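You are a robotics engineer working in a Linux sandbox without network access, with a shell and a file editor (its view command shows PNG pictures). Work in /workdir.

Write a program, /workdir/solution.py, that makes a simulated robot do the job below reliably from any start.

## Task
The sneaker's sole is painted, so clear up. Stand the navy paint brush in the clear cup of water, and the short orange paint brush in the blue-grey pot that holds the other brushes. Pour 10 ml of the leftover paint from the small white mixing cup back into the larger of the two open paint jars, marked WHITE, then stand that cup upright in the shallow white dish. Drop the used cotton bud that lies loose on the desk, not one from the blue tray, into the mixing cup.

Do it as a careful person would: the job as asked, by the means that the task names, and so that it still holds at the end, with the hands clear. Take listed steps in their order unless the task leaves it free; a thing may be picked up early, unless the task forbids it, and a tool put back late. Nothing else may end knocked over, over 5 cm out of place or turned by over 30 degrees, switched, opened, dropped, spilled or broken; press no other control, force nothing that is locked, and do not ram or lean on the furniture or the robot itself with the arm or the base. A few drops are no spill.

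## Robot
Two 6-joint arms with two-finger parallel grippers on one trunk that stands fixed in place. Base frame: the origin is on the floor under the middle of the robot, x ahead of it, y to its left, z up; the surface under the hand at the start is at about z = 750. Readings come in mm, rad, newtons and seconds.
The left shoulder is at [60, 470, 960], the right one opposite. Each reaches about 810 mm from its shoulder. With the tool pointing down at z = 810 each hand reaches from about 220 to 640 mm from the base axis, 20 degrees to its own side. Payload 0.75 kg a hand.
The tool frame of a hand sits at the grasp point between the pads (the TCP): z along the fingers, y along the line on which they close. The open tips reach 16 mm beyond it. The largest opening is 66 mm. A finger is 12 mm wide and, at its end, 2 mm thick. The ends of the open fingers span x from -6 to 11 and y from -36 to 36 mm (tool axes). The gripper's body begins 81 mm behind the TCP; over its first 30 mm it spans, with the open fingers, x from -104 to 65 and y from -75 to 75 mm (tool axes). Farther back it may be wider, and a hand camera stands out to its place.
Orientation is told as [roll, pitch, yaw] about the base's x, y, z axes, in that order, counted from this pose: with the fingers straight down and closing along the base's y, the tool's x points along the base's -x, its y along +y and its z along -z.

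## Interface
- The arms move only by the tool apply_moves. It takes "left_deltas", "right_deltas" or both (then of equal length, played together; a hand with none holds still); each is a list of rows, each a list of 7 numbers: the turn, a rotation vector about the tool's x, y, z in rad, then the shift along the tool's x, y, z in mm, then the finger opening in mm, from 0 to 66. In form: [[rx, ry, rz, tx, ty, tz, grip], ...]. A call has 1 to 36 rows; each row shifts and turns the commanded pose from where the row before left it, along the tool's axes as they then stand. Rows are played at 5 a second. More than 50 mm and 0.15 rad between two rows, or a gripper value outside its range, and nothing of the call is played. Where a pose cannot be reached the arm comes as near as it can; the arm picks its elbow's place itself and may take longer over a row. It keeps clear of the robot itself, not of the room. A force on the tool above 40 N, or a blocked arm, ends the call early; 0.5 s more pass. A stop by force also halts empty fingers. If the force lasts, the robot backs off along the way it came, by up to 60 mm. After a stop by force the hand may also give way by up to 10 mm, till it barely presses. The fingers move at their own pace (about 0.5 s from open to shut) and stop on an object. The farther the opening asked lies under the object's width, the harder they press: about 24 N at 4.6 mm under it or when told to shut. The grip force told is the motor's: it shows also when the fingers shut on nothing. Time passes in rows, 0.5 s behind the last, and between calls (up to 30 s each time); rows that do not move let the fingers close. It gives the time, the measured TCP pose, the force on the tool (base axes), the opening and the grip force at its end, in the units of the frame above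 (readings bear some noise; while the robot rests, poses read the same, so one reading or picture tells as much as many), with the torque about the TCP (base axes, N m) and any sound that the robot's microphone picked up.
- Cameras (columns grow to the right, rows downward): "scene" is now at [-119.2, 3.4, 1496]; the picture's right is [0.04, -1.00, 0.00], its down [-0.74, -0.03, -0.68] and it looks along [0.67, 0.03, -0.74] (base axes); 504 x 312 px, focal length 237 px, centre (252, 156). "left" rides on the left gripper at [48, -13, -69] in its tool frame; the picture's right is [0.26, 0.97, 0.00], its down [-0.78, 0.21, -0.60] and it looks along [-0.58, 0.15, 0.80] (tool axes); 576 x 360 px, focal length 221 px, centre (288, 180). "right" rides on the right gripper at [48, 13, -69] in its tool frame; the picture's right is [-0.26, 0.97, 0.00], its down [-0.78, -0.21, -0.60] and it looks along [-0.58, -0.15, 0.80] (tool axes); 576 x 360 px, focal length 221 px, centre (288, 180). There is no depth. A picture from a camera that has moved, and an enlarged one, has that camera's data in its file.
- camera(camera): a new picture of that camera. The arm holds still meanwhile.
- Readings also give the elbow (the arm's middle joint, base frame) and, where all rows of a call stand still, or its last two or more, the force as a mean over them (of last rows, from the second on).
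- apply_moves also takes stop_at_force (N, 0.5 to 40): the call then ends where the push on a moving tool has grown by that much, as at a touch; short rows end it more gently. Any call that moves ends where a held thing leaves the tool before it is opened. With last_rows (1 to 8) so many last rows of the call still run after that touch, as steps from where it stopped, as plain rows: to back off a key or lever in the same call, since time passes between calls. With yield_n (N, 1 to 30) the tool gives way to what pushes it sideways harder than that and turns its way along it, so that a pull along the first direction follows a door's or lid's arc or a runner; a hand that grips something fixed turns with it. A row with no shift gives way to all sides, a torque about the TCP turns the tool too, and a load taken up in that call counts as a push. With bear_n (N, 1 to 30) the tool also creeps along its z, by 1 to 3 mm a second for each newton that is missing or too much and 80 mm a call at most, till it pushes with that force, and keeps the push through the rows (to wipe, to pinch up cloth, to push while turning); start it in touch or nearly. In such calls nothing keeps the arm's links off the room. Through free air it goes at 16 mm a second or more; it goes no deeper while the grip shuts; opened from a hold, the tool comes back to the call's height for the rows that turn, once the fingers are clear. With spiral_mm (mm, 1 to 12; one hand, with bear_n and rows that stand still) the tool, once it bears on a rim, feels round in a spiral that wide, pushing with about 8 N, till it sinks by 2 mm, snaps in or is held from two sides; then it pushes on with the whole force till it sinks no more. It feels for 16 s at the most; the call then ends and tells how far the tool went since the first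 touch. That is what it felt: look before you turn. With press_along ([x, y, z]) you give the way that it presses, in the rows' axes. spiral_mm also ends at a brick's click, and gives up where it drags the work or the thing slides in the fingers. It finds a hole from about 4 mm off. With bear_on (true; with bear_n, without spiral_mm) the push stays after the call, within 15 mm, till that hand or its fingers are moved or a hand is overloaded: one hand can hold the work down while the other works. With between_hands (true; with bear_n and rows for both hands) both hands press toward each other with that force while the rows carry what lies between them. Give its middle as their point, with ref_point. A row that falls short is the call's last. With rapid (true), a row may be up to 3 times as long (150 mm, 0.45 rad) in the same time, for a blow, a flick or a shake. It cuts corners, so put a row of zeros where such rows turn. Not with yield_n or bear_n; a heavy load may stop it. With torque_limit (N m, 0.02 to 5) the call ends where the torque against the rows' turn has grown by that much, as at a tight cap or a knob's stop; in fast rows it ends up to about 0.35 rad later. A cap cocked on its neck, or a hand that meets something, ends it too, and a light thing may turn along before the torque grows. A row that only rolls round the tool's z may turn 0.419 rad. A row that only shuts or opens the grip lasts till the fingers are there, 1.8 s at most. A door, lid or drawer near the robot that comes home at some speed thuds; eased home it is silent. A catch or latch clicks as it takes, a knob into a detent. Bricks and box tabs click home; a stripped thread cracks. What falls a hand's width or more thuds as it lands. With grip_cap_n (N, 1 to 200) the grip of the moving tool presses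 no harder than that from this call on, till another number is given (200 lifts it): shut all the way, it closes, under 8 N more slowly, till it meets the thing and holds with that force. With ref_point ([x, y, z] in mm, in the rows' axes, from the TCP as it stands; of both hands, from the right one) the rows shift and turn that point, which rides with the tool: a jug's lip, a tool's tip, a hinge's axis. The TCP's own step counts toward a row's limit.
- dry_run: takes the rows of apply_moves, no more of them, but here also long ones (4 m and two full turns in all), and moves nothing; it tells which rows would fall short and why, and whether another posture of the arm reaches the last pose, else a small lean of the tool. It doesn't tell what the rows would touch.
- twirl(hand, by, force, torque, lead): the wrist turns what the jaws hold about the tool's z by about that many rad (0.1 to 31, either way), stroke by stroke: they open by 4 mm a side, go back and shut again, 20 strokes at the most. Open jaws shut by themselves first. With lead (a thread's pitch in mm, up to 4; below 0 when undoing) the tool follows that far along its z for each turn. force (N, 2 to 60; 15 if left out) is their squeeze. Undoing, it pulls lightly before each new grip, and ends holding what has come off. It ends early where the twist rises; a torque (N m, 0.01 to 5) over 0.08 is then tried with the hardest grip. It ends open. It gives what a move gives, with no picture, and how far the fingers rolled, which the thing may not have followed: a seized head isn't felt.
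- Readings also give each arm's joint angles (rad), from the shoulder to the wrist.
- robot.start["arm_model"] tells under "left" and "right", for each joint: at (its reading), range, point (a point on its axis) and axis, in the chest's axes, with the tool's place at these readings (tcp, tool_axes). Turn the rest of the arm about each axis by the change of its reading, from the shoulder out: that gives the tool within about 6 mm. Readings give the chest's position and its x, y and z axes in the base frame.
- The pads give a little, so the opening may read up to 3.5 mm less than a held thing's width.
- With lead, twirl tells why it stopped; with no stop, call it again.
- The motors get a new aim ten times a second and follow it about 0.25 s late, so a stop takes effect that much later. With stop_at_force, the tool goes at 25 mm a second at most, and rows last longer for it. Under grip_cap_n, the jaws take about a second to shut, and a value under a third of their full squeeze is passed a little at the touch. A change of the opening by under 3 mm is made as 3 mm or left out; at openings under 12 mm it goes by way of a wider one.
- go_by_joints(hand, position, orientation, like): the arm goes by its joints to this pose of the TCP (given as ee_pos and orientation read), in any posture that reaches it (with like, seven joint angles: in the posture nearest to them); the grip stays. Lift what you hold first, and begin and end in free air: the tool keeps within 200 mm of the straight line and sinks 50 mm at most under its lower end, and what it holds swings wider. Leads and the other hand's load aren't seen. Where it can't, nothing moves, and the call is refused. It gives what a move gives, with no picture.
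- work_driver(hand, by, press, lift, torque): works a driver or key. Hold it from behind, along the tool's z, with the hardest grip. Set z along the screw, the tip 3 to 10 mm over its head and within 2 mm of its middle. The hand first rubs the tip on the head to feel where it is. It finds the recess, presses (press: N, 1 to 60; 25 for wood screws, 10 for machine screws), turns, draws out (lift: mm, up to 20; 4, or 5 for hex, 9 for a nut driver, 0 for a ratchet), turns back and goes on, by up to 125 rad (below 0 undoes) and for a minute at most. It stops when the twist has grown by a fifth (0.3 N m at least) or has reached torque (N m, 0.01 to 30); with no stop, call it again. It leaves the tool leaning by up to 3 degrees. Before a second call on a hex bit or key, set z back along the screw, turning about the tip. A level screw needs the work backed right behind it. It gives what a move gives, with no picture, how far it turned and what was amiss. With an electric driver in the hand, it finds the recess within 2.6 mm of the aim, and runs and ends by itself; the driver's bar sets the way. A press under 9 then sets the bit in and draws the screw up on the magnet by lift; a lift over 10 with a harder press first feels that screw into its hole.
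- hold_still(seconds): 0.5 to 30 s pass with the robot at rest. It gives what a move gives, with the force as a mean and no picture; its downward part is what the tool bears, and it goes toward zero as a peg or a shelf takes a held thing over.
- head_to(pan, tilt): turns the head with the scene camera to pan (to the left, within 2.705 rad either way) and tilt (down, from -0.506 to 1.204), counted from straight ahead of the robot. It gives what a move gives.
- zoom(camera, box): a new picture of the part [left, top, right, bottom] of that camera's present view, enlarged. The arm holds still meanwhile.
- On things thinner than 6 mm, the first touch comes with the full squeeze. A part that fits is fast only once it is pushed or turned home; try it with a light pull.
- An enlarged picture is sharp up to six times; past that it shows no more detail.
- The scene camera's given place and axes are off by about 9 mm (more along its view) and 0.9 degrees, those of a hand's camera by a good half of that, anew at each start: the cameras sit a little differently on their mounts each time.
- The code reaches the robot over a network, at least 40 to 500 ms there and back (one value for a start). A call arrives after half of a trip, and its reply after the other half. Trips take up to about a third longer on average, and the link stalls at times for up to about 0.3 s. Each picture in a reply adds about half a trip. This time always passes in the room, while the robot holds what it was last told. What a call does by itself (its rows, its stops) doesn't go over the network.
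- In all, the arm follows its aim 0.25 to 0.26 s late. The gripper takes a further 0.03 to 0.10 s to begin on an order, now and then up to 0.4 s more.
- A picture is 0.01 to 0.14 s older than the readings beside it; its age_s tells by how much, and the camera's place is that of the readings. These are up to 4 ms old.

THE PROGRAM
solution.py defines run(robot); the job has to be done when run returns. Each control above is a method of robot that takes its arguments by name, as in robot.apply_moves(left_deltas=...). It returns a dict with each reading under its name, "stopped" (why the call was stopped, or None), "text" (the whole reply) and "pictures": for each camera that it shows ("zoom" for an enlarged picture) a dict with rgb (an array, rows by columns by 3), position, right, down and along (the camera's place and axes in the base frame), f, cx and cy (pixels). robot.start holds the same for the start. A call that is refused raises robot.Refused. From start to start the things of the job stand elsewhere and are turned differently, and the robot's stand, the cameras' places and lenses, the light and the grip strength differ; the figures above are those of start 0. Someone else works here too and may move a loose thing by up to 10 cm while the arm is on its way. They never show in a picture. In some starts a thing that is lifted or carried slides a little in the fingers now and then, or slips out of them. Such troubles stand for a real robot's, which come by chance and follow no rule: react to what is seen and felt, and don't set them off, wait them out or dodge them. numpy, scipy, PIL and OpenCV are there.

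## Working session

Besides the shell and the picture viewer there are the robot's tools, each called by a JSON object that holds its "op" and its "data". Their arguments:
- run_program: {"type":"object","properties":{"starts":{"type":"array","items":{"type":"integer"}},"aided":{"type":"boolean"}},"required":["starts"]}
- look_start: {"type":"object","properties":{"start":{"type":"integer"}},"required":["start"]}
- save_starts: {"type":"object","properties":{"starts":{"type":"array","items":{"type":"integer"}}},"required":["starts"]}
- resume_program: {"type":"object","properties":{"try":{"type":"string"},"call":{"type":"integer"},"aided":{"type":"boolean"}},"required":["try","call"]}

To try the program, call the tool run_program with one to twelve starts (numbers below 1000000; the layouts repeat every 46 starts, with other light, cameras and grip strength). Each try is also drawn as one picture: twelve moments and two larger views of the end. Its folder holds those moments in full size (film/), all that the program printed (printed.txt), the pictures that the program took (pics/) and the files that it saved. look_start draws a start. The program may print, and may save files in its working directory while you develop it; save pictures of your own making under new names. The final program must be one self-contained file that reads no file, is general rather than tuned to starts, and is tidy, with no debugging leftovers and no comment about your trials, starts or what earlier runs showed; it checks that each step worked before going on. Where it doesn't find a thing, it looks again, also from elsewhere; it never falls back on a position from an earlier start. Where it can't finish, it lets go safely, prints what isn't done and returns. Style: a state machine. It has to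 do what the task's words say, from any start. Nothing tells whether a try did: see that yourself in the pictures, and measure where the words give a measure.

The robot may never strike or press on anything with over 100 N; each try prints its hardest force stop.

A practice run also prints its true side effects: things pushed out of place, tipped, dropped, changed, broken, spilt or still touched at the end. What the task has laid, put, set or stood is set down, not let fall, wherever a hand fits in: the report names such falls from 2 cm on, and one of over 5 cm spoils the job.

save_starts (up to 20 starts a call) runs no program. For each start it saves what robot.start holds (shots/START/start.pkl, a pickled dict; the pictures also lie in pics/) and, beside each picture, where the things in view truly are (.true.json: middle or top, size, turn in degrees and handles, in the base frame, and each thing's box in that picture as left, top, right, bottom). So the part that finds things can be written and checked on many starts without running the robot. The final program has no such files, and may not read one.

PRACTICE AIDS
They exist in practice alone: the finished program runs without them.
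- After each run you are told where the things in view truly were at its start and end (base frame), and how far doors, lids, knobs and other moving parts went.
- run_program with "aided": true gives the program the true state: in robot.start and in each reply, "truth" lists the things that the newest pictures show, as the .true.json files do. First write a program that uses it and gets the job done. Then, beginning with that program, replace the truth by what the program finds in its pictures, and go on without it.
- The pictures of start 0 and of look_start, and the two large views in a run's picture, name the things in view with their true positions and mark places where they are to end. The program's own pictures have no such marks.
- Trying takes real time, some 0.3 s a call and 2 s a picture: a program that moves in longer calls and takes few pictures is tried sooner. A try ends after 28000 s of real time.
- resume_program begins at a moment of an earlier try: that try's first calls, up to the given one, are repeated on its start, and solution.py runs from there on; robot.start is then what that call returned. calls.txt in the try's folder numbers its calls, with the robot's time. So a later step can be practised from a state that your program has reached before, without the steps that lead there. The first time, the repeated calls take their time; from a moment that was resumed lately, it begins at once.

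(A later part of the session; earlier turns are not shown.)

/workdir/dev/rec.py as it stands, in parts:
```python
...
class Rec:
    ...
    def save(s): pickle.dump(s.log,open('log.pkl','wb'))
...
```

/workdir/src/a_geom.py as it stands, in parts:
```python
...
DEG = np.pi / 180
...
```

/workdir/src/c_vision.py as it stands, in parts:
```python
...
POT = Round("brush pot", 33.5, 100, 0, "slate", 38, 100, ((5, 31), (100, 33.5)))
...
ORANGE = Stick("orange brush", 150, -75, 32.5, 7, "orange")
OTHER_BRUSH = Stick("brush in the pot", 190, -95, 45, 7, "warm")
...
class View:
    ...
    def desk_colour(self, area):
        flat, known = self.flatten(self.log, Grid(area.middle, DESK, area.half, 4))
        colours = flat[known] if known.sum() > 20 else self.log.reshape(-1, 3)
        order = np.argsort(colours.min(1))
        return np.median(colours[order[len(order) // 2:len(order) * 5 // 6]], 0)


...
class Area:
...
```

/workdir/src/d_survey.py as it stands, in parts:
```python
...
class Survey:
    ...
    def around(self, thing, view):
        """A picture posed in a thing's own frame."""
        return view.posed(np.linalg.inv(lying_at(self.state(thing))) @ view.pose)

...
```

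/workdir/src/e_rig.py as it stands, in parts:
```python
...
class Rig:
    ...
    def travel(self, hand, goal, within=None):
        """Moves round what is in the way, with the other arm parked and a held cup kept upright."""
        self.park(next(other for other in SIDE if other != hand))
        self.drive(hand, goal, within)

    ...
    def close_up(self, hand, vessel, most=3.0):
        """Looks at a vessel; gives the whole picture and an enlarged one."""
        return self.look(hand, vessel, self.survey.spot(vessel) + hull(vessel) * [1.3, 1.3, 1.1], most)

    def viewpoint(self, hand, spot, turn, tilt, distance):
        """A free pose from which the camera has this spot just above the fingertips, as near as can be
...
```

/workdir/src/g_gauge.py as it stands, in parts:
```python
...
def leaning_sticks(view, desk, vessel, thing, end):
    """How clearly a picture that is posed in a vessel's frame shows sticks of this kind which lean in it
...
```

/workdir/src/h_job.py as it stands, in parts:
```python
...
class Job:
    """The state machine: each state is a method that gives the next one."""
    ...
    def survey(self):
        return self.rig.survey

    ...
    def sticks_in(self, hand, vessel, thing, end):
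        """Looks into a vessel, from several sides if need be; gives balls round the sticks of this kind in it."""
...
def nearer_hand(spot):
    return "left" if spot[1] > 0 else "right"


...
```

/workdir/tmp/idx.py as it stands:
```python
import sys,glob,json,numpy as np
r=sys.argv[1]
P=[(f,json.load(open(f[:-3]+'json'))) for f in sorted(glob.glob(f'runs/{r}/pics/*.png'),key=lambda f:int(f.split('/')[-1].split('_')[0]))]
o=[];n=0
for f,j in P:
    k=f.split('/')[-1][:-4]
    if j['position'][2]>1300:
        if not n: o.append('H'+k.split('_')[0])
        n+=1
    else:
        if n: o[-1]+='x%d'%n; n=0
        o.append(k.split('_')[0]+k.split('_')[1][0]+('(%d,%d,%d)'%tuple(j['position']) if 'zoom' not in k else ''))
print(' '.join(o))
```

{"op": "run_program", "data": {"starts": [276,277,278,279,280,281,282,283,284,285,286,287]}}

```text
start 276: the program ran to its end; ended at 607 s after 303 calls; force stops 0; side effects: none; picture: runs/049_start276/film.png
truly, at the start (base frame, mm): navy paint brush middle [391.0, -273.0, 753.0], turned 78.0 degrees; rinsing cup middle [490.0, -2.0, 793.0], turned -123.0 degrees; short orange paint brush middle [296.0, 21.0, 753.0], turned 166.0 degrees; brush pot middle [505.0, -225.0, 800.0], turned 180.0 degrees; mixing cup middle [343.0, 189.0, 773.0], turned 171.0 degrees; white paint jar middle [439.0, 181.0, 771.0], turned 26.0 degrees; white paint dish middle [314.0, 403.0, 764.0], turned 55.0 degrees; yellow jar cap middle [484.0, 346.0, 789.0], turned -90.0 degrees; red paint brush middle [485.0, -232.0, 838.0], turned 179.0 degrees; yellow paint brush middle [484.0, -219.0, 837.0], turned -178.0 degrees; yellow paint jar middle [484.0, 346.0, 771.0], turned -90.0 degrees; wax dauber middle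 [492.0, -142.0, 785.0], turned 180.0 degrees; black jar cap middle [486.0, 422.0, 789.0], turned -90.0 degrees; red jar cap middle [547.0, 366.0, 789.0], turned -90.0 degrees; folded cleaning cloth middle [555.0, 210.0, 753.0], its own corners [[617.0, 280.0, 751.0], [610.0, 280.0, 753.0], [611.0, 276.0, 754.0], [615.0, 273.0, 756.0]], 27% lying open; black paint jar middle [486.0, 422.0, 771.0], turned -90.0 degrees
truly, at the end (base frame, mm): navy paint brush middle [482.0, -34.0, 845.0], turned 68.0 degrees; rinsing cup middle [490.0, -2.0, 793.0], turned -123.0 degrees; brush pot middle [505.0, -225.0, 800.0], turned 180.0 degrees; mixing cup middle [314.0, 404.0, 780.0], turned -23.0 degrees; white paint jar middle [439.0, 181.0, 771.0], turned 26.0 degrees; white paint dish middle [314.0, 403.0, 764.0], turned 55.0 degrees; cotton bud middle [303.0, 419.0, 799.0], turned 121.0 degrees; black jar cap middle [486.0, 422.0, 789.0], turned -90.0 degrees; yellow jar cap middle [484.0, 346.0, 789.0], turned -90.0 degrees; black paint jar middle [486.0, 422.0, 771.0], turned -90.0 degrees; yellow paint jar middle [484.0, 346.0, 771.0], turned -90.0 degrees; kitchen scale tare button middle [504.0, -605.0, 769.0], slid to -0.0 (shut 0.0, open 2.0); red jar cap middle [547.0, 366.0, 789.0], turned -90.0 degrees; red paint jar middle [547.0, 366.0, 771.0], turned -90.0 degrees; sponge middle [520.0, 630.0, 766.0]; green jar cap middle [610.0, 378.0, 789.0], turned -90.0 degrees
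truly, parts that move: kitchen scale tare button slides from 0 (shut) to 2 (open) mm: -0 at the start, -0 to -0 on the way, -0 at the end; left desk drawer slides from 0 (shut) to 220 (open) mm: 0 at the start, 0 to 0 on the way, 0 at the end
by its level the jar has got 9.5 ml

start 277: the program ran to its end; ended at 551 s after 328 calls; force stops 0; side effects: none; picture: runs/049_start277/film.png
truly, at the start (base frame, mm): navy paint brush middle [385.0, -324.0, 753.0], turned 97.0 degrees; rinsing cup middle [460.0, -56.0, 793.0], turned 113.0 degrees; short orange paint brush middle [287.0, -37.0, 753.0], turned -86.0 degrees; brush pot middle [505.0, -325.0, 800.0], turned 180.0 degrees; mixing cup middle [391.0, 81.0, 773.0], turned -84.0 degrees; white paint jar middle [320.0, 89.0, 771.0], turned -12.0 degrees; white paint dish middle [262.0, 199.0, 764.0], turned -133.0 degrees; cotton bud middle [556.0, -80.0, 752.0], turned 34.0 degrees; wax dauber middle [492.0, -242.0, 785.0], turned 180.0 degrees; yellow jar cap middle [484.0, 246.0, 789.0], turned -90.0 degrees; open wax tin middle [590.0, -295.0, 760.0], turned 180.0 degrees; yellow paint jar middle [484.0, 246.0, 771.0], turned -90.0 degrees; middle desk drawer middle [309.0, 25.0, 633.0], slid to 0.0 (shut 0.0, open 220.0); black jar cap middle [486.0, 322.0, 789.0], turned -90.0 degrees
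truly, at the end (base frame, mm): navy paint brush middle [428.0, -63.0, 842.0], turned 18.0 degrees; rinsing cup middle [459.0, -56.0, 793.0], turned 113.0 degrees; short orange paint brush middle [521.0, -325.0, 821.0], turned -53.0 degrees; brush pot middle [505.0, -325.0, 800.0], turned 180.0 degrees; mixing cup middle [262.0, 200.0, 780.0], turned 157.0 degrees; white paint jar middle [320.0, 89.0, 771.0], turned -12.0 degrees; white paint dish middle [262.0, 199.0, 764.0], turned -133.0 degrees; cotton bud middle [270.0, 211.0, 794.0], turned -135.0 degrees; black jar cap middle [486.0, 322.0, 789.0], turned -90.0 degrees; sponge middle [520.0, 530.0, 766.0]; small spray bottle middle [530.0, 670.0, 862.0], turned -150.0 degrees; black paint jar middle [486.0, 322.0, 771.0], turned -90.0 degrees; yellow jar cap middle [484.0, 246.0, 789.0], turned -90.0 degrees; yellow paint jar middle [484.0, 246.0, 771.0], turned -90.0 degrees; wax dauber middle [492.0, -242.0, 785.0], turned 180.0 degrees; red jar cap middle [547.0, 266.0, 789.0], turned -90.0 degrees
truly, parts that move: middle desk drawer slides from 0 (shut) to 220 (open) mm: 0 at the start, 0 to 0 on the way, 0 at the end; small spray bottle trigger turns from 0 (shut) to 20 (open) degrees: -0 at the start, -0 to -0 on the way, -0 at the end; right desk drawer slides from 0 (shut) to 220 (open) mm: 0 at the start, 0 to 0 on the way, 0 at the end
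by its level the jar has got 9.4 ml

start 278: the program ran to its end; ended at 578 s after 381 calls; force stops 0; side effects: none; picture: runs/049_start278/film.png
truly, at the start (base frame, mm): navy paint brush middle [303.0, -379.0, 753.0], turned -15.0 degrees; rinsing cup middle [457.0, -94.0, 793.0], turned 133.0 degrees; short orange paint brush middle [324.0, -217.0, 753.0], turned -22.0 degrees; brush pot middle [505.0, -275.0, 800.0], turned 180.0 degrees; mixing cup middle [335.0, 107.0, 773.0], turned 68.0 degrees; white paint jar middle [318.0, 179.0, 771.0], turned -171.0 degrees; white paint dish middle [328.0, 353.0, 764.0], turned -180.0 degrees; cotton bud middle [561.0, 17.0, 752.0], turned -10.0 degrees; yellow jar cap middle [484.0, 296.0, 789.0], turned -90.0 degrees; yellow paint jar middle [484.0, 296.0, 771.0], turned -90.0 degrees; red paint brush middle [485.0, -282.0, 838.0], turned 179.0 degrees; yellow paint brush middle [484.0, -269.0, 837.0], turned -178.0 degrees; folded cleaning cloth middle [555.0, 160.0, 753.0], its own corners [[617.0, 230.0, 751.0], [610.0, 230.0, 753.0], [611.0, 226.0, 754.0], [615.0, 223.0, 756.0]], 27% lying open; red jar cap middle [547.0, 316.0, 789.0], turned -90.0 degrees; black jar cap middle [486.0, 372.0, 789.0], turned -90.0 degrees; wax dauber middle [492.0, -192.0, 785.0], turned 180.0 degrees
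truly, at the end (base frame, mm): rinsing cup middle [457.0, -94.0, 793.0], turned 133.0 degrees; short orange paint brush middle [386.0, -263.0, 753.0], turned -47.0 degrees; brush pot middle [505.0, -275.0, 800.0], turned 180.0 degrees; mixing cup middle [329.0, 352.0, 780.0], turned 56.0 degrees; white paint jar middle [318.0, 179.0, 771.0], turned -171.0 degrees; white paint dish middle [328.0, 353.0, 764.0], turned -180.0 degrees; cotton bud middle [329.0, 335.0, 797.0], turned 93.0 degrees; black jar cap middle [486.0, 372.0, 789.0], turned -90.0 degrees; black paint jar middle [486.0, 372.0, 771.0], turned -90.0 degrees; yellow jar cap middle [484.0, 296.0, 789.0], turned -90.0 degrees; sponge middle [520.0, 580.0, 766.0]; yellow paint jar middle [484.0, 296.0, 771.0], turned -90.0 degrees; red jar cap middle [547.0, 316.0, 789.0], turned -90.0 degrees; kitchen scale tare button middle [504.0, -655.0, 769.0], slid to -0.0 (shut 0.0, open 2.0); small spray bottle middle [530.0, 720.0, 862.0], turned -150.0 degrees; red paint jar middle [547.0, 316.0, 771.0], turned -90.0 degrees
truly, parts that move: middle desk drawer slides from 0 (shut) to 220 (open) mm: 0 at the start, 0 to 0 on the way, 0 at the end; kitchen scale tare button slides from 0 (shut) to 2 (open) mm: -0 at the start, -0 to -0 on the way, -0 at the end
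trouble: the right arm was stopped: stopped in row 6 (right hand): the held thing left the tool; the commanded pose is now the measured one
trouble: the orange brush is not in the hand
by its level the jar has got 10.9 ml

start 279: the program ran to its end; ended at 535 s after 317 calls; force stops 0; side effects: none; picture: runs/049_start279/film.png
truly, at the start (base frame, mm): navy paint brush middle [281.0, -258.0, 753.0], turned -51.0 degrees; rinsing cup middle [500.0, -85.0, 793.0], turned -92.0 degrees; short orange paint brush middle [260.0, -68.0, 753.0], turned 58.0 degrees; brush pot middle [505.0, -275.0, 800.0], turned 180.0 degrees; mixing cup middle [355.0, 145.0, 773.0], turned -161.0 degrees; white paint jar middle [402.0, 233.0, 771.0], turned -129.0 degrees; white paint dish middle [255.0, 275.0, 764.0], turned 121.0 degrees; cotton bud middle [565.0, 29.0, 752.0], turned 105.0 degrees; wax dauber middle [492.0, -192.0, 785.0], turned 180.0 degrees; yellow jar cap middle [484.0, 296.0, 789.0], turned -90.0 degrees; yellow paint jar middle [484.0, 296.0, 771.0], turned -90.0 degrees
truly, at the end (base frame, mm): navy paint brush middle [473.0, -69.0, 844.0], turned -32.0 degrees; rinsing cup middle [500.0, -85.0, 793.0], turned -92.0 degrees; short orange paint brush middle [522.0, -273.0, 822.0], turned 64.0 degrees; brush pot middle [505.0, -275.0, 800.0], turned 180.0 degrees; mixing cup middle [295.0, 228.0, 780.0], turned -148.0 degrees; white paint jar middle [402.0, 233.0, 771.0], turned -129.0 degrees; white paint dish middle [296.0, 228.0, 764.0], turned 122.0 degrees; cotton bud middle [289.0, 244.0, 796.0], turned 103.0 degrees; black jar cap middle [486.0, 372.0, 789.0], turned -90.0 degrees; yellow paint brush middle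 [484.0, -269.0, 837.0], turned -178.0 degrees; black paint jar middle [486.0, 372.0, 771.0], turned -90.0 degrees; yellow jar cap middle [484.0, 296.0, 789.0], turned -90.0 degrees; sponge middle [520.0, 580.0, 766.0]; yellow paint jar middle [484.0, 296.0, 771.0], turned -90.0 degrees; kitchen scale tare button middle [504.0, -655.0, 769.0], slid to -0.0 (shut 0.0, open 2.0); red jar cap middle [547.0, 316.0, 789.0], turned -90.0 degrees
truly, parts that move: kitchen scale tare button slides from 0 (shut) to 2 (open) mm: -0 at the start, -0 to -0 on the way, -0 at the end; middle desk drawer slides from 0 (shut) to 220 (open) mm: 0 at the start, 0 to 0 on the way, 0 at the end
by its level the jar has got 9.7 ml

start 280: the program ran to its end; ended at 450 s after 292 calls; force stops 0; side effects: none; picture: runs/049_start280/film.png
truly, at the start (base frame, mm): navy paint brush middle [294.0, -228.0, 753.0], turned -91.0 degrees; rinsing cup middle [477.0, -119.0, 793.0], turned -154.0 degrees; short orange paint brush middle [259.0, -158.0, 753.0], turned -92.0 degrees; brush pot middle [505.0, -325.0, 800.0], turned 180.0 degrees; mixing cup middle [405.0, -4.0, 773.0], turned -150.0 degrees; white paint jar middle [440.0, 96.0, 771.0], turned 178.0 degrees; white paint dish middle [371.0, 257.0, 764.0], turned 143.0 degrees; cotton bud middle [573.0, -67.0, 752.0], turned 132.0 degrees; yellow paint brush middle [484.0, -319.0, 837.0], turned -178.0 degrees; yellow jar cap middle [484.0, 246.0, 789.0], turned -90.0 degrees; yellow paint jar middle [484.0, 246.0, 771.0], turned -90.0 degrees; wax dauber middle [492.0, -242.0, 785.0], turned 180.0 degrees; folded cleaning cloth middle [555.0, 110.0, 753.0], its own corners [[617.0, 180.0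, 751.0], [610.0, 180.0, 753.0], [611.0, 176.0, 754.0], [615.0, 173.0, 756.0]], 27% lying open; black jar cap middle [486.0, 322.0, 789.0], turned -90.0 degrees; red jar cap middle [547.0, 266.0, 789.0], turned -90.0 degrees; black paint jar middle [486.0, 322.0, 771.0], turned -90.0 degrees
truly, at the end (base frame, mm): navy paint brush middle [447.0, -133.0, 844.0], turned 26.0 degrees; rinsing cup middle [477.0, -119.0, 793.0], turned -154.0 degrees; short orange paint brush middle [521.0, -325.0, 821.0], turned -51.0 degrees; brush pot middle [505.0, -325.0, 800.0], turned 180.0 degrees; mixing cup middle [373.0, 256.0, 780.0], turned 135.0 degrees; white paint jar middle [440.0, 96.0, 771.0], turned 178.0 degrees; white paint dish middle [371.0, 257.0, 764.0], turned 143.0 degrees; cotton bud middle [364.0, 271.0, 797.0], turned 118.0 degrees; black jar cap middle [486.0, 322.0, 789.0], turned -90.0 degrees; sponge middle [520.0, 530.0, 766.0]; small spray bottle middle [530.0, 670.0, 862.0], turned -150.0 degrees; black paint jar middle [486.0, 322.0, 771.0], turned -90.0 degrees; yellow jar cap middle [484.0, 246.0, 789.0], turned -90.0 degrees; wax dauber middle [492.0, -242.0, 785.0], turned 180.0 degrees; yellow paint jar middle [484.0, 246.0, 771.0], turned -90.0 degrees; red jar cap middle [547.0, 266.0, 789.0], turned -90.0 degrees
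truly, parts that move: middle desk drawer slides from 0 (shut) to 220 (open) mm: 0 at the start, 0 to 0 on the way, 0 at the end; small spray bottle trigger turns from 0 (shut) to 20 (open) degrees: -0 at the start, -0 to -0 on the way, -0 at the end; right desk drawer slides from 0 (shut) to 220 (open) mm: 0 at the start, 0 to 0 on the way, 0 at the end
by its level the jar has got 10.3 ml

start 281: the program ran to its end; ended at 477 s after 308 calls; force stops 0; side effects: none; picture: runs/049_start281/film.png
truly, at the start (base frame, mm): navy paint brush middle [371.0, -282.0, 753.0], turned -1.0 degrees; rinsing cup middle [488.0, -12.0, 793.0], turned 92.0 degrees; short orange paint brush middle [372.0, -69.0, 753.0], turned 85.0 degrees; brush pot middle [505.0, -225.0, 800.0], turned 180.0 degrees; mixing cup middle [252.0, 189.0, 773.0], turned -177.0 degrees; white paint jar middle [454.0, 267.0, 771.0], turned -124.0 degrees; white paint dish middle [360.0, 398.0, 764.0], turned 71.0 degrees; cotton bud middle [466.0, 126.0, 752.0], turned -107.0 degrees; yellow paint brush middle [484.0, -219.0, 837.0], turned -178.0 degrees; wax dauber middle [492.0, -142.0, 785.0], turned -180.0 degrees; open wax tin middle [590.0, -195.0, 760.0], turned 180.0 degrees; yellow jar cap middle [484.0, 346.0, 789.0], turned -90.0 degrees; yellow paint jar middle [484.0, 346.0, 771.0], turned -90.0 degrees; grey insole middle [682.0, -77.0, 752.0], turned 3.0 degrees; folded cleaning cloth middle [555.0, 210.0, 753.0], its own corners [[617.0, 280.0, 751.0], [610.0, 281.0, 753.0], [611.0, 277.0, 754.0], [615.0, 273.0, 756.0]], 27% lying open; black jar cap middle [486.0, 422.0, 789.0], turned -90.0 degrees
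truly, at the end (base frame, mm): navy paint brush middle [519.0, -13.0, 842.0], turned -178.0 degrees; rinsing cup middle [488.0, -12.0, 793.0], turned 92.0 degrees; brush pot middle [505.0, -225.0, 800.0], turned 180.0 degrees; mixing cup middle [358.0, 400.0, 780.0], turned 176.0 degrees; white paint jar middle [454.0, 267.0, 771.0], turned -124.0 degrees; white paint dish middle [360.0, 398.0, 764.0], turned 71.0 degrees; cotton bud middle [355.0, 381.0, 799.0], turned 89.0 degrees; black jar cap middle [486.0, 422.0, 789.0], turned -90.0 degrees; yellow jar cap middle [484.0, 346.0, 789.0], turned -90.0 degrees; black paint jar middle [486.0, 422.0, 771.0], turned -90.0 degrees; yellow paint jar middle [484.0, 346.0, 771.0], turned -90.0 degrees; kitchen scale tare button middle [504.0, -605.0, 769.0], slid to -0.0 (shut 0.0, open 2.0); red jar cap middle [547.0, 366.0, 789.0], turned -90.0 degrees; red paint jar middle [547.0, 366.0, 771.0], turned -90.0 degrees; sponge middle [520.0, 630.0, 766.0]; green jar cap middle [610.0, 378.0, 789.0], turned -90.0 degrees
truly, parts that move: kitchen scale tare button slides from 0 (shut) to 2 (open) mm: -0 at the start, -0 to -0 on the way, -0 at the end; middle desk drawer slides from 0 (shut) to 220 (open) mm: 0 at the start, 0 to 0 on the way, 0 at the end
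by its level the jar has got 9.4 ml

start 282: the program ran to its end; ended at 654 s after 352 calls; force stops 0; side effects: none; picture: runs/049_start282/film.png
truly, at the start (base frame, mm): navy paint brush middle [297.0, -205.0, 753.0], turned 112.0 degrees; rinsing cup middle [496.0, -62.0, 793.0], turned 4.0 degrees; short orange paint brush middle [286.0, -47.0, 753.0], turned -161.0 degrees; brush pot middle [505.0, -275.0, 800.0], turned 180.0 degrees; mixing cup middle [426.0, 59.0, 773.0], turned 99.0 degrees; white paint jar middle [353.0, 127.0, 771.0], turned 134.0 degrees; white paint dish middle [237.0, 323.0, 764.0], turned 81.0 degrees; yellow jar cap middle [484.0, 296.0, 789.0], turned -90.0 degrees; yellow paint jar middle [484.0, 296.0, 771.0], turned -90.0 degrees; black jar cap middle [486.0, 372.0, 789.0], turned -90.0 degrees; red jar cap middle [547.0, 316.0, 789.0], turned -90.0 degrees; black paint jar middle [486.0, 372.0, 771.0], turned -90.0 degrees; red paint jar middle [547.0, 316.0, 771.0], turned -90.0 degrees; folded cleaning cloth middle [555.0, 160.0, 753.0], its own corners [[617.0, 230.0, 751.0], [610.0, 231.0, 753.0], [611.0, 227.0, 754.0], [615.0, 223.0, 756.0]], 27% lying open; green jar cap middle [610.0, 328.0, 789.0], turned -90.0 degrees; red paint brush middle [485.0, -282.0, 838.0], turned 179.0 degrees
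truly, at the end (base frame, mm): navy paint brush middle [467.0, -76.0, 844.0], turned 25.0 degrees; rinsing cup middle [496.0, -62.0, 793.0], turned 4.0 degrees; short orange paint brush middle [522.0, -275.0, 822.0], turned 55.0 degrees; brush pot middle [505.0, -275.0, 800.0], turned 180.0 degrees; mixing cup middle [240.0, 324.0, 780.0], turned -46.0 degrees; white paint jar middle [353.0, 127.0, 771.0], turned 134.0 degrees; white paint dish middle [237.0, 323.0, 764.0], turned 81.0 degrees; cotton bud middle [227.0, 336.0, 798.0], turned -46.0 degrees; black jar cap middle [486.0, 372.0, 789.0], turned -90.0 degrees; black paint jar middle [486.0, 372.0, 771.0], turned -90.0 degrees; yellow jar cap middle [484.0, 296.0, 789.0], turned -90.0 degrees; sponge middle [520.0, 580.0, 766.0]; yellow paint jar middle [484.0, 296.0, 771.0], turned -90.0 degrees; small spray bottle middle [530.0, 720.0, 862.0], turned -150.0 degrees; red jar cap middle [547.0, 316.0, 789.0], turned -90.0 degrees; kitchen scale tare button middle [504.0, -655.0, 769.0], slid to -0.0 (shut 0.0, open 2.0)
truly, parts that move: small spray bottle trigger turns from 0 (shut) to 20 (open) degrees: -0 at the start, -0 to -0 on the way, -0 at the end; middle desk drawer slides from 0 (shut) to 220 (open) mm: 0 at the start, 0 to 0 on the way, 0 at the end; kitchen scale tare button slides from 0 (shut) to 2 (open) mm: -0 at the start, -0 to -0 on the way, -0 at the end
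by its level the jar has got 9.6 ml

start 283: the program ran to its end; ended at 550 s after 351 calls; force stops 0; side effects: none; picture: runs/049_start283/film.png
truly, at the start (base frame, mm): navy paint brush middle [269.0, -318.0, 753.0], turned -39.0 degrees; rinsing cup middle [452.0, -55.0, 793.0], turned 169.0 degrees; short orange paint brush middle [233.0, -121.0, 753.0], turned 94.0 degrees; brush pot middle [455.0, -275.0, 800.0], turned 180.0 degrees; mixing cup middle [356.0, -63.0, 773.0], turned -168.0 degrees; white paint jar middle [268.0, 81.0, 771.0], turned 139.0 degrees; white paint dish middle [341.0, 289.0, 764.0], turned 126.0 degrees; cotton bud middle [408.0, 58.0, 752.0], turned 131.0 degrees; red paint brush middle [435.0, -282.0, 838.0], turned 179.0 degrees; yellow paint brush middle [434.0, -269.0, 837.0], turned -178.0 degrees; wax dauber middle [442.0, -192.0, 785.0], turned -180.0 degrees; open wax tin middle [540.0, -245.0, 760.0], turned 180.0 degrees; brown sneaker middle [580.0, -385.0, 801.0], turned -176.0 degrees; yellow jar cap middle [434.0, 296.0, 789.0], turned -90.0 degrees; folded cleaning cloth middle [505.0, 160.0, 753.0], its own corners [[567.0, 230.0, 751.0], [560.0, 231.0, 753.0], [561.0, 227.0, 754.0], [565.0, 223.0, 756.0]], 27% lying open; yellow paint jar middle [434.0, 296.0, 771.0], turned -90.0 degrees
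truly, at the end (base frame, mm): navy paint brush middle [476.0, -34.0, 843.0], turned -144.0 degrees; rinsing cup middle [452.0, -55.0, 793.0], turned 169.0 degrees; short orange paint brush middle [471.0, -272.0, 822.0], turned 64.0 degrees; brush pot middle [455.0, -275.0, 800.0], turned 180.0 degrees; mixing cup middle [343.0, 388.0, 780.0], turned 155.0 degrees; white paint jar middle [268.0, 81.0, 771.0], turned 139.0 degrees; white paint dish middle [345.0, 385.0, 764.0], turned 124.0 degrees; cotton bud middle [345.0, 379.0, 792.0], turned -76.0 degrees; red paint brush middle [434.0, -280.0, 837.0], turned 178.0 degrees; black jar cap middle [436.0, 372.0, 789.0], turned -90.0 degrees; yellow paint brush middle [434.0, -269.0, 837.0], turned -178.0 degrees; black paint jar middle [436.0, 372.0, 771.0], turned -90.0 degrees; yellow jar cap middle [434.0, 296.0, 789.0], turned -90.0 degrees; sponge middle [470.0, 580.0, 766.0]; yellow paint jar middle [434.0, 296.0, 771.0], turned -90.0 degrees; red jar cap middle [497.0, 316.0, 789.0], turned -90.0 degrees
by its level the jar has got 10.1 ml

start 284: the program ran to its end; ended at 721 s after 401 calls; force stops 0; side effects: none; picture: runs/049_start284/film.png
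truly, at the start (base frame, mm): navy paint brush middle [278.0, -353.0, 753.0], turned -140.0 degrees; rinsing cup middle [456.0, -113.0, 793.0], turned 125.0 degrees; short orange paint brush middle [231.0, -196.0, 753.0], turned 109.0 degrees; brush pot middle [505.0, -325.0, 800.0], turned 180.0 degrees; mixing cup middle [242.0, -55.0, 773.0], turned 101.0 degrees; white paint jar middle [352.0, 152.0, 771.0], turned 30.0 degrees; white paint dish middle [295.0, 342.0, 764.0], turned 121.0 degrees; cotton bud middle [548.0, -5.0, 752.0], turned -158.0 degrees; red paint brush middle [484.0, -332.0, 838.0], turned 179.0 degrees; yellow paint brush middle [484.0, -319.0, 837.0], turned -178.0 degrees; yellow jar cap middle [484.0, 246.0, 789.0], turned -90.0 degrees; yellow paint jar middle [484.0, 246.0, 771.0], turned -90.0 degrees; wax dauber middle [492.0, -242.0, 785.0], turned 180.0 degrees; folded cleaning cloth middle [555.0, 110.0, 753.0], its own corners [[617.0, 180.0, 751.0], [610.0, 180.0, 753.0], [611.0, 176.0, 754.0], [615.0, 173.0, 756.0]], 27% lying open; red jar cap middle [547.0, 266.0, 789.0], turned -90.0 degrees; black jar cap middle [486.0, 322.0, 789.0], turned -90.0 degrees
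truly, at the end (base frame, mm): navy paint brush middle [482.0, -133.0, 844.0], turned 137.0 degrees; rinsing cup middle [456.0, -113.0, 793.0], turned 125.0 degrees; brush pot middle [505.0, -325.0, 800.0], turned 180.0 degrees; mixing cup middle [293.0, 343.0, 780.0], turned 145.0 degrees; white paint jar middle [352.0, 152.0, 771.0], turned 30.0 degrees; white paint dish middle [295.0, 342.0, 764.0], turned 121.0 degrees; cotton bud middle [286.0, 356.0, 795.0], turned 122.0 degrees; black jar cap middle [486.0, 322.0, 789.0], turned -90.0 degrees; sponge middle [520.0, 530.0, 766.0]; small spray bottle middle [530.0, 670.0, 862.0], turned -150.0 degrees; black paint jar middle [486.0, 322.0, 771.0], turned -90.0 degrees; yellow jar cap middle [484.0, 246.0, 789.0], turned -90.0 degrees; wax dauber middle [492.0, -242.0, 785.0], turned 180.0 degrees; yellow paint jar middle [484.0, 246.0, 771.0], turned -90.0 degrees; red jar cap middle [547.0, 266.0, 789.0], turned -90.0 degrees; right desk drawer middle [309.0, -535.0, 633.0], slid to 0.0 (shut 0.0, open 220.0)
truly, parts that move: left desk drawer slides from 0 (shut) to 220 (open) mm: 0 at the start, 0 to 0 on the way, 0 at the end; right desk drawer slides from 0 (shut) to 220 (open) mm: 0 at the start, 0 to 0 on the way, 0 at the end; middle desk drawer slides from 0 (shut) to 220 (open) mm: 0 at the start, 0 to 0 on the way, 0 at the end; small spray bottle trigger turns from 0 (shut) to 20 (open) degrees: -0 at the start, -0 to -0 on the way, -0 at the end
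trouble: the navy brush is not in the hand
by its level the jar has got 9.5 ml

start 285: the program ran to its end; ended at 548 s after 320 calls; force stops 0; side effects: none; picture: runs/049_start285/film.png
truly, at the start (base frame, mm): navy paint brush middle [282.0, -379.0, 753.0], turned 40.0 degrees; rinsing cup middle [446.0, -163.0, 793.0], turned 180.0 degrees; short orange paint brush middle [242.0, -5.0, 753.0], turned 0.0 degrees; brush pot middle [455.0, -325.0, 800.0], turned 180.0 degrees; mixing cup middle [250.0, -107.0, 773.0], turned 168.0 degrees; white paint jar middle [401.0, 167.0, 771.0], turned 108.0 degrees; white paint dish middle [241.0, 124.0, 764.0], turned 115.0 degrees; cotton bud middle [459.0, -72.0, 752.0], turned 145.0 degrees; red paint brush middle [434.0, -332.0, 838.0], turned 179.0 degrees; yellow paint brush middle [434.0, -319.0, 837.0], turned -178.0 degrees; wax dauber middle [442.0, -242.0, 785.0], turned 180.0 degrees; folded cleaning cloth middle [505.0, 110.0, 753.0], its own corners [[567.0, 180.0, 751.0], [560.0, 180.0, 753.0], [561.0, 176.0, 754.0], [565.0, 173.0, 756.0]], 27% lying open; yellow jar cap middle [434.0, 246.0, 789.0], turned -90.0 degrees; yellow paint jar middle [434.0, 246.0, 771.0], turned -90.0 degrees; red jar cap middle [497.0, 266.0, 789.0], turned -90.0 degrees; open wax tin middle [540.0, -295.0, 760.0], turned 180.0 degrees
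truly, at the end (base frame, mm): navy paint brush middle [461.0, -190.0, 842.0], turned 120.0 degrees; rinsing cup middle [446.0, -163.0, 793.0], turned 180.0 degrees; brush pot middle [455.0, -325.0, 800.0], turned 180.0 degrees; mixing cup middle [240.0, 124.0, 780.0], turned 153.0 degrees; white paint jar middle [401.0, 167.0, 771.0], turned 108.0 degrees; white paint dish middle [241.0, 124.0, 764.0], turned 114.0 degrees; cotton bud middle [236.0, 143.0, 799.0], turned 90.0 degrees; black jar cap middle [436.0, 322.0, 789.0], turned -90.0 degrees; sponge middle [470.0, 530.0, 766.0]; small spray bottle middle [480.0, 670.0, 862.0], turned -150.0 degrees; black paint jar middle [436.0, 322.0, 771.0], turned -90.0 degrees; yellow jar cap middle [434.0, 246.0, 789.0], turned -90.0 degrees; red jar cap middle [497.0, 266.0, 789.0], turned -90.0 degrees; yellow paint jar middle [434.0, 246.0, 771.0], turned -90.0 degrees; wax dauber middle [442.0, -242.0, 785.0], turned 180.0 degrees; brown sneaker middle [579.0, -435.0, 801.0], turned -176.0 degrees
truly, parts that move: small spray bottle trigger turns from 0 (shut) to 20 (open) degrees: -0 at the start, -0 to -0 on the way, -0 at the end
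by its level the jar has got 10.2 ml
trouble: the cotton bud does not show where it was expected

start 286: the program ran to its end; ended at 504 s after 305 calls; force stops 0; side effects: none; picture: runs/049_start286/film.png
truly, at the start (base frame, mm): navy paint brush middle [295.0, -434.0, 753.0], turned 87.0 degrees; rinsing cup middle [432.0, -173.0, 793.0], turned 81.0 degrees; short orange paint brush middle [308.0, -222.0, 753.0], turned -36.0 degrees; brush pot middle [455.0, -325.0, 800.0], turned 180.0 degrees; mixing cup middle [388.0, -78.0, 773.0], turned 93.0 degrees; white paint jar middle [360.0, 68.0, 771.0], turned 18.0 degrees; white paint dish middle [269.0, 165.0, 764.0], turned -112.0 degrees; cotton bud middle [519.0, -16.0, 752.0], turned 57.0 degrees; red paint brush middle [434.0, -332.0, 838.0], turned 179.0 degrees; yellow paint brush middle [434.0, -319.0, 837.0], turned -178.0 degrees; yellow jar cap middle [434.0, 246.0, 789.0], turned -90.0 degrees; folded cleaning cloth middle [505.0, 110.0, 753.0], its own corners [[567.0, 180.0, 751.0], [560.0, 180.0, 753.0], [561.0, 176.0, 754.0], [565.0, 173.0, 756.0]], 27% lying open; wax dauber middle [442.0, -242.0, 785.0], turned 180.0 degrees; yellow paint jar middle [434.0, 246.0, 771.0], turned -90.0 degrees; brown sneaker middle [579.0, -435.0, 801.0], turned -176.0 degrees; red jar cap middle [497.0, 266.0, 789.0], turned -90.0 degrees
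truly, at the end (base frame, mm): navy paint brush middle [461.0, -186.0, 843.0], turned 159.0 degrees; rinsing cup middle [432.0, -173.0, 793.0], turned 81.0 degrees; brush pot middle [455.0, -325.0, 800.0], turned 180.0 degrees; mixing cup middle [269.0, 165.0, 780.0], turned -135.0 degrees; white paint jar middle [360.0, 68.0, 771.0], turned 18.0 degrees; white paint dish middle [269.0, 165.0, 764.0], turned -112.0 degrees; cotton bud middle [274.0, 184.0, 801.0], turned -103.0 degrees; yellow paint brush middle [434.0, -319.0, 837.0], turned -178.0 degrees; black jar cap middle [436.0, 322.0, 789.0], turned -90.0 degrees; sponge middle [470.0, 530.0, 766.0]; small spray bottle middle [480.0, 670.0, 862.0], turned -150.0 degrees; black paint jar middle [436.0, 322.0, 771.0], turned -90.0 degrees; yellow jar cap middle [434.0, 246.0, 789.0], turned -90.0 degrees; wax dauber middle [442.0, -242.0, 785.0], turned 180.0 degrees; red jar cap middle [497.0, 266.0, 789.0], turned -90.0 degrees; yellow paint jar middle [434.0, 246.0, 771.0], turned -90.0 degrees
truly, parts that move: small spray bottle trigger turns from 0 (shut) to 20 (open) degrees: -0 at the start, -0 to -0 on the way, -0 at the end
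trouble: the navy brush does not show where it was expected
by its level the jar has got 9.7 ml

start 287: the program ran to its end; ended at 545 s after 290 calls; force stops 0; side effects: none; picture: runs/049_start287/film.png
truly, at the start (base frame, mm): navy paint brush middle [337.0, -198.0, 753.0], turned 132.0 degrees; rinsing cup middle [588.0, 75.0, 793.0], turned 81.0 degrees; short orange paint brush middle [290.0, -33.0, 753.0], turned 113.0 degrees; brush pot middle [555.0, -175.0, 800.0], turned 180.0 degrees; mixing cup middle [428.0, 30.0, 773.0], turned -37.0 degrees; white paint jar middle [483.0, 273.0, 771.0], turned 73.0 degrees; white paint dish middle [387.0, 239.0, 764.0], turned 47.0 degrees; cotton bud middle [590.0, 165.0, 752.0], turned 17.0 degrees; yellow jar cap middle [534.0, 396.0, 789.0], turned -90.0 degrees; red paint brush middle [535.0, -182.0, 838.0], turned 179.0 degrees; yellow paint brush middle [534.0, -169.0, 837.0], turned -178.0 degrees; yellow paint jar middle [534.0, 396.0, 771.0], turned -90.0 degrees; folded cleaning cloth middle [605.0, 260.0, 753.0], its own corners [[667.0, 330.0, 751.0], [661.0, 330.0, 753.0], [661.0, 326.0, 754.0], [665.0, 323.0, 756.0]], 27% lying open; red jar cap middle [597.0, 416.0, 789.0], turned -90.0 degrees; middle desk drawer middle [359.0, 175.0, 633.0], slid to 0.0 (shut 0.0, open 220.0); black jar cap middle [536.0, 472.0, 789.0], turned -90.0 degrees
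truly, at the end (base frame, mm): navy paint brush middle [588.0, 43.0, 844.0], turned 87.0 degrees; rinsing cup middle [588.0, 75.0, 793.0], turned 81.0 degrees; brush pot middle [555.0, -175.0, 800.0], turned 180.0 degrees; mixing cup middle [389.0, 239.0, 780.0], turned -127.0 degrees; white paint jar middle [483.0, 273.0, 771.0], turned 73.0 degrees; white paint dish middle [387.0, 239.0, 764.0], turned 47.0 degrees; cotton bud middle [386.0, 259.0, 799.0], turned -89.0 degrees; black jar cap middle [536.0, 472.0, 789.0], turned -90.0 degrees; yellow jar cap middle [534.0, 396.0, 789.0], turned -90.0 degrees; black paint jar middle [536.0, 472.0, 771.0], turned -90.0 degrees; yellow paint jar middle [534.0, 396.0, 771.0], turned -90.0 degrees; kitchen scale tare button middle [554.0, -555.0, 769.0], slid to -0.0 (shut 0.0, open 2.0); red jar cap middle [597.0, 416.0, 789.0], turned -90.0 degrees; red paint jar middle [597.0, 416.0, 771.0], turned -90.0 degrees; right desk drawer middle [359.0, -385.0, 633.0], slid to 0.0 (shut 0.0, open 220.0); sponge middle [570.0, 680.0, 766.0]
truly, parts that move: middle desk drawer slides from 0 (shut) to 220 (open) mm: 0 at the start, 0 to 0 on the way, 0 at the end; right desk drawer slides from 0 (shut) to 220 (open) mm: 0 at the start, 0 to 0 on the way, 0 at the end; kitchen scale tare button slides from 0 (shut) to 2 (open) mm: -0 at the start, -0 to -0 on the way, -0 at the end
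by its level the jar has got 9.8 ml
```

```bash
cd /workdir && ./py tmp/idx.py 049_start278
```

```text
H000x1 000l(282,116,1105) 000r(220,-94,1138) H004x7 014l(292,255,1065) 018l(382,201,1066) 021l(354,205,1059) 025l(362,254,1063) H029x6 038r(315,-274,1062) 041r(375,-259,1067) 045r(381,-233,1057) 049r(387,-216,1061) H053x6 062l(236,378,926) 063z 066l(312,419,885) 067z 071l(278,307,883) 072z 076l(246,242,944) 077z 081l(332,252,901) 082z 086l(251,159,902) 087z 091l(267,179,949) 092z 095l(356,178,904) 096z 100l(267,91,907) 101z 108r(361,-153,1005) 109z 112r(375,-53,959) 113z 117r(462,-171,959) 118z 121r(439,-281,1059) 122z 128l(442,102,951) 129z 135r(309,-401,873) 153r(309,-401,889) 160r(459,-129,956) H161x2 170r(388,-130,1027) 171z H175x6 185r(394,-265,871) 203r(391,-264,884) 206r(350,-291,1010) H211x6 219r(435,-280,1068) 220z 224r(483,-291,1079) 225z 228r(490,-240,1076) 229z 232r(421,-357,1041) 233z H237x6 245l(330,33,880) 255l(327,34,882) 258l(249,37,883) 261l(270,66,922) 262z 267l(297,119,920) 268z 272l(332,180,915) 275l(332,180,915) 282l(268,68,919) 283z 288l(249,41,882) 291l(269,71,923) 292z 295l(298,119,921) 296z 301l(338,185,915) 304l(337,186,913) 311l(269,70,919) 312z 316l(250,40,881) 319l(273,70,922) 320z 323l(301,120,923) 324z 329l(339,188,912) 332l(338,192,909) 338l(270,71,921) 339z 344l(253,200,875) 348l(272,227,903) 349z 352l(301,288,881) 361l(277,366,934) 362z H365x6 377l(470,44,830) 395l(459,37,849) 400l(355,353,968) H401x1 404l(342,343,979) H405x2 413l(280,362,964) 414z H417
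```

```bash
cd /workdir && ./py - <<'E'
import glob,numpy as np,cv2,json
from PIL import Image
def L(r,n): return np.array(Image.open(glob.glob(f'runs/{r}/pics/{n:03d}_*.png')[0]).convert('RGB'))
T=[]
for n in (122,220,225,229,233,215):
    im=cv2.resize(L('049_start278',n),(720,450),interpolation=cv2.INTER_CUBIC); cv2.putText(im,str(n),(4,20),0,.7,(255,0,0),2); T.append(im)
Image.fromarray(np.vstack([np.hstack(T[i:i+2]) for i in range(0,6,2)])).save('tmp/a.png')
E
cat src/d_survey.py | sed -n '/def around/,/^$/p'
```

```text
    def around(self, thing, view):
        """A picture posed in a thing's own frame."""
        return view.posed(np.linalg.inv(lying_at(self.state(thing))) @ view.pose)
```

View /workdir/tmp/a.png

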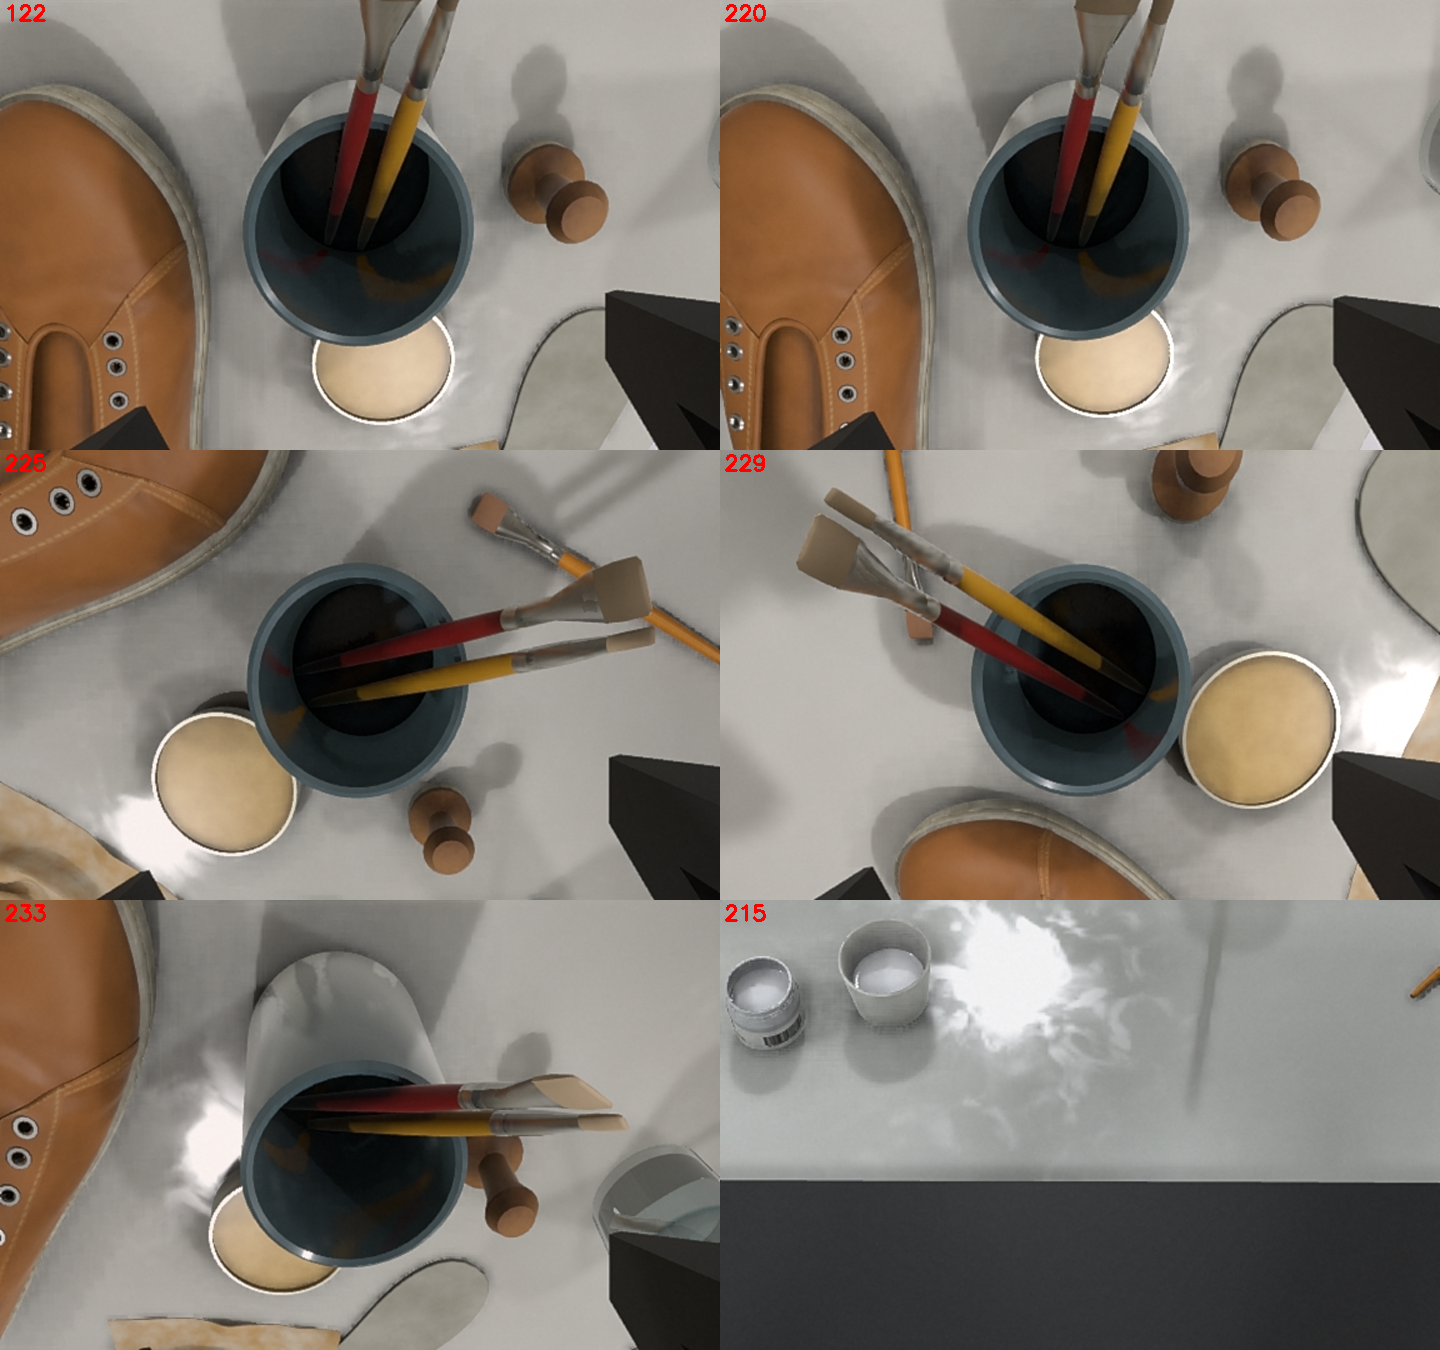

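```bash
cd /workdir && ./py tmp/sheet2.py 049_start{276,277,279,280,281,282} && cp tmp/a.png tmp/b.png && ./py tmp/sheet2.py 049_start{283,284,285,286,287} && ./py - <<'E'
from PIL import Image
import numpy as np
a=np.vstack([np.array(Image.open(f).convert('RGB')) for f in('tmp/b.png','tmp/a.png')]); Image.fromarray(a).resize((a.shape[1]*3//4,a.shape[0]*3//4),Image.LANCZOS).save('tmp/a.png')
E
cat > dev/k1.py <<'E'


import pickle
class Stop(BaseException): pass
def run(robot):
    job=Job(robot); out=[]
    def inspect():
        rig=job.rig; hand=nearer_hand(job.survey.spot(POT))
        others=job.sticks_in(hand,POT,OTHER_BRUSH,-1); rig.standing[POT]=others
        for turn,tilt in ((0,0),(60,-15),(-60,-15),(30,15),(-30,15)):
            spot=job.survey.spot(POT,POT.height)
            rig.travel(hand,rig.viewpoint(hand,spot,turn*DEG,tilt*DEG,100+1.3*POT.height))
            whole,close=rig.close_up(hand,POT,2.2); v=job.survey.around(POT,close); desk=whole.desk_colour(Area(spot,(150,150)))
            out.append(dict(rgb=v.rgb,f=v.f,centre=v.centre,pose=v.pose,clear=v.clear,desk=desk,others=others,view=(turn,tilt)))
            print(turn,tilt,['%.2f'%c for c,_ in leaning_sticks(v,desk,POT,ORANGE,-1)])
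        pickle.dump(out,open('pot.pkl','wb')); raise Stop
    job.inspect_pot=inspect; job.examine=lambda vessel: job.choose
    try: job.run()
    except Stop: pass
E
./mk dev/k1.py
```

```text
(no output)
```

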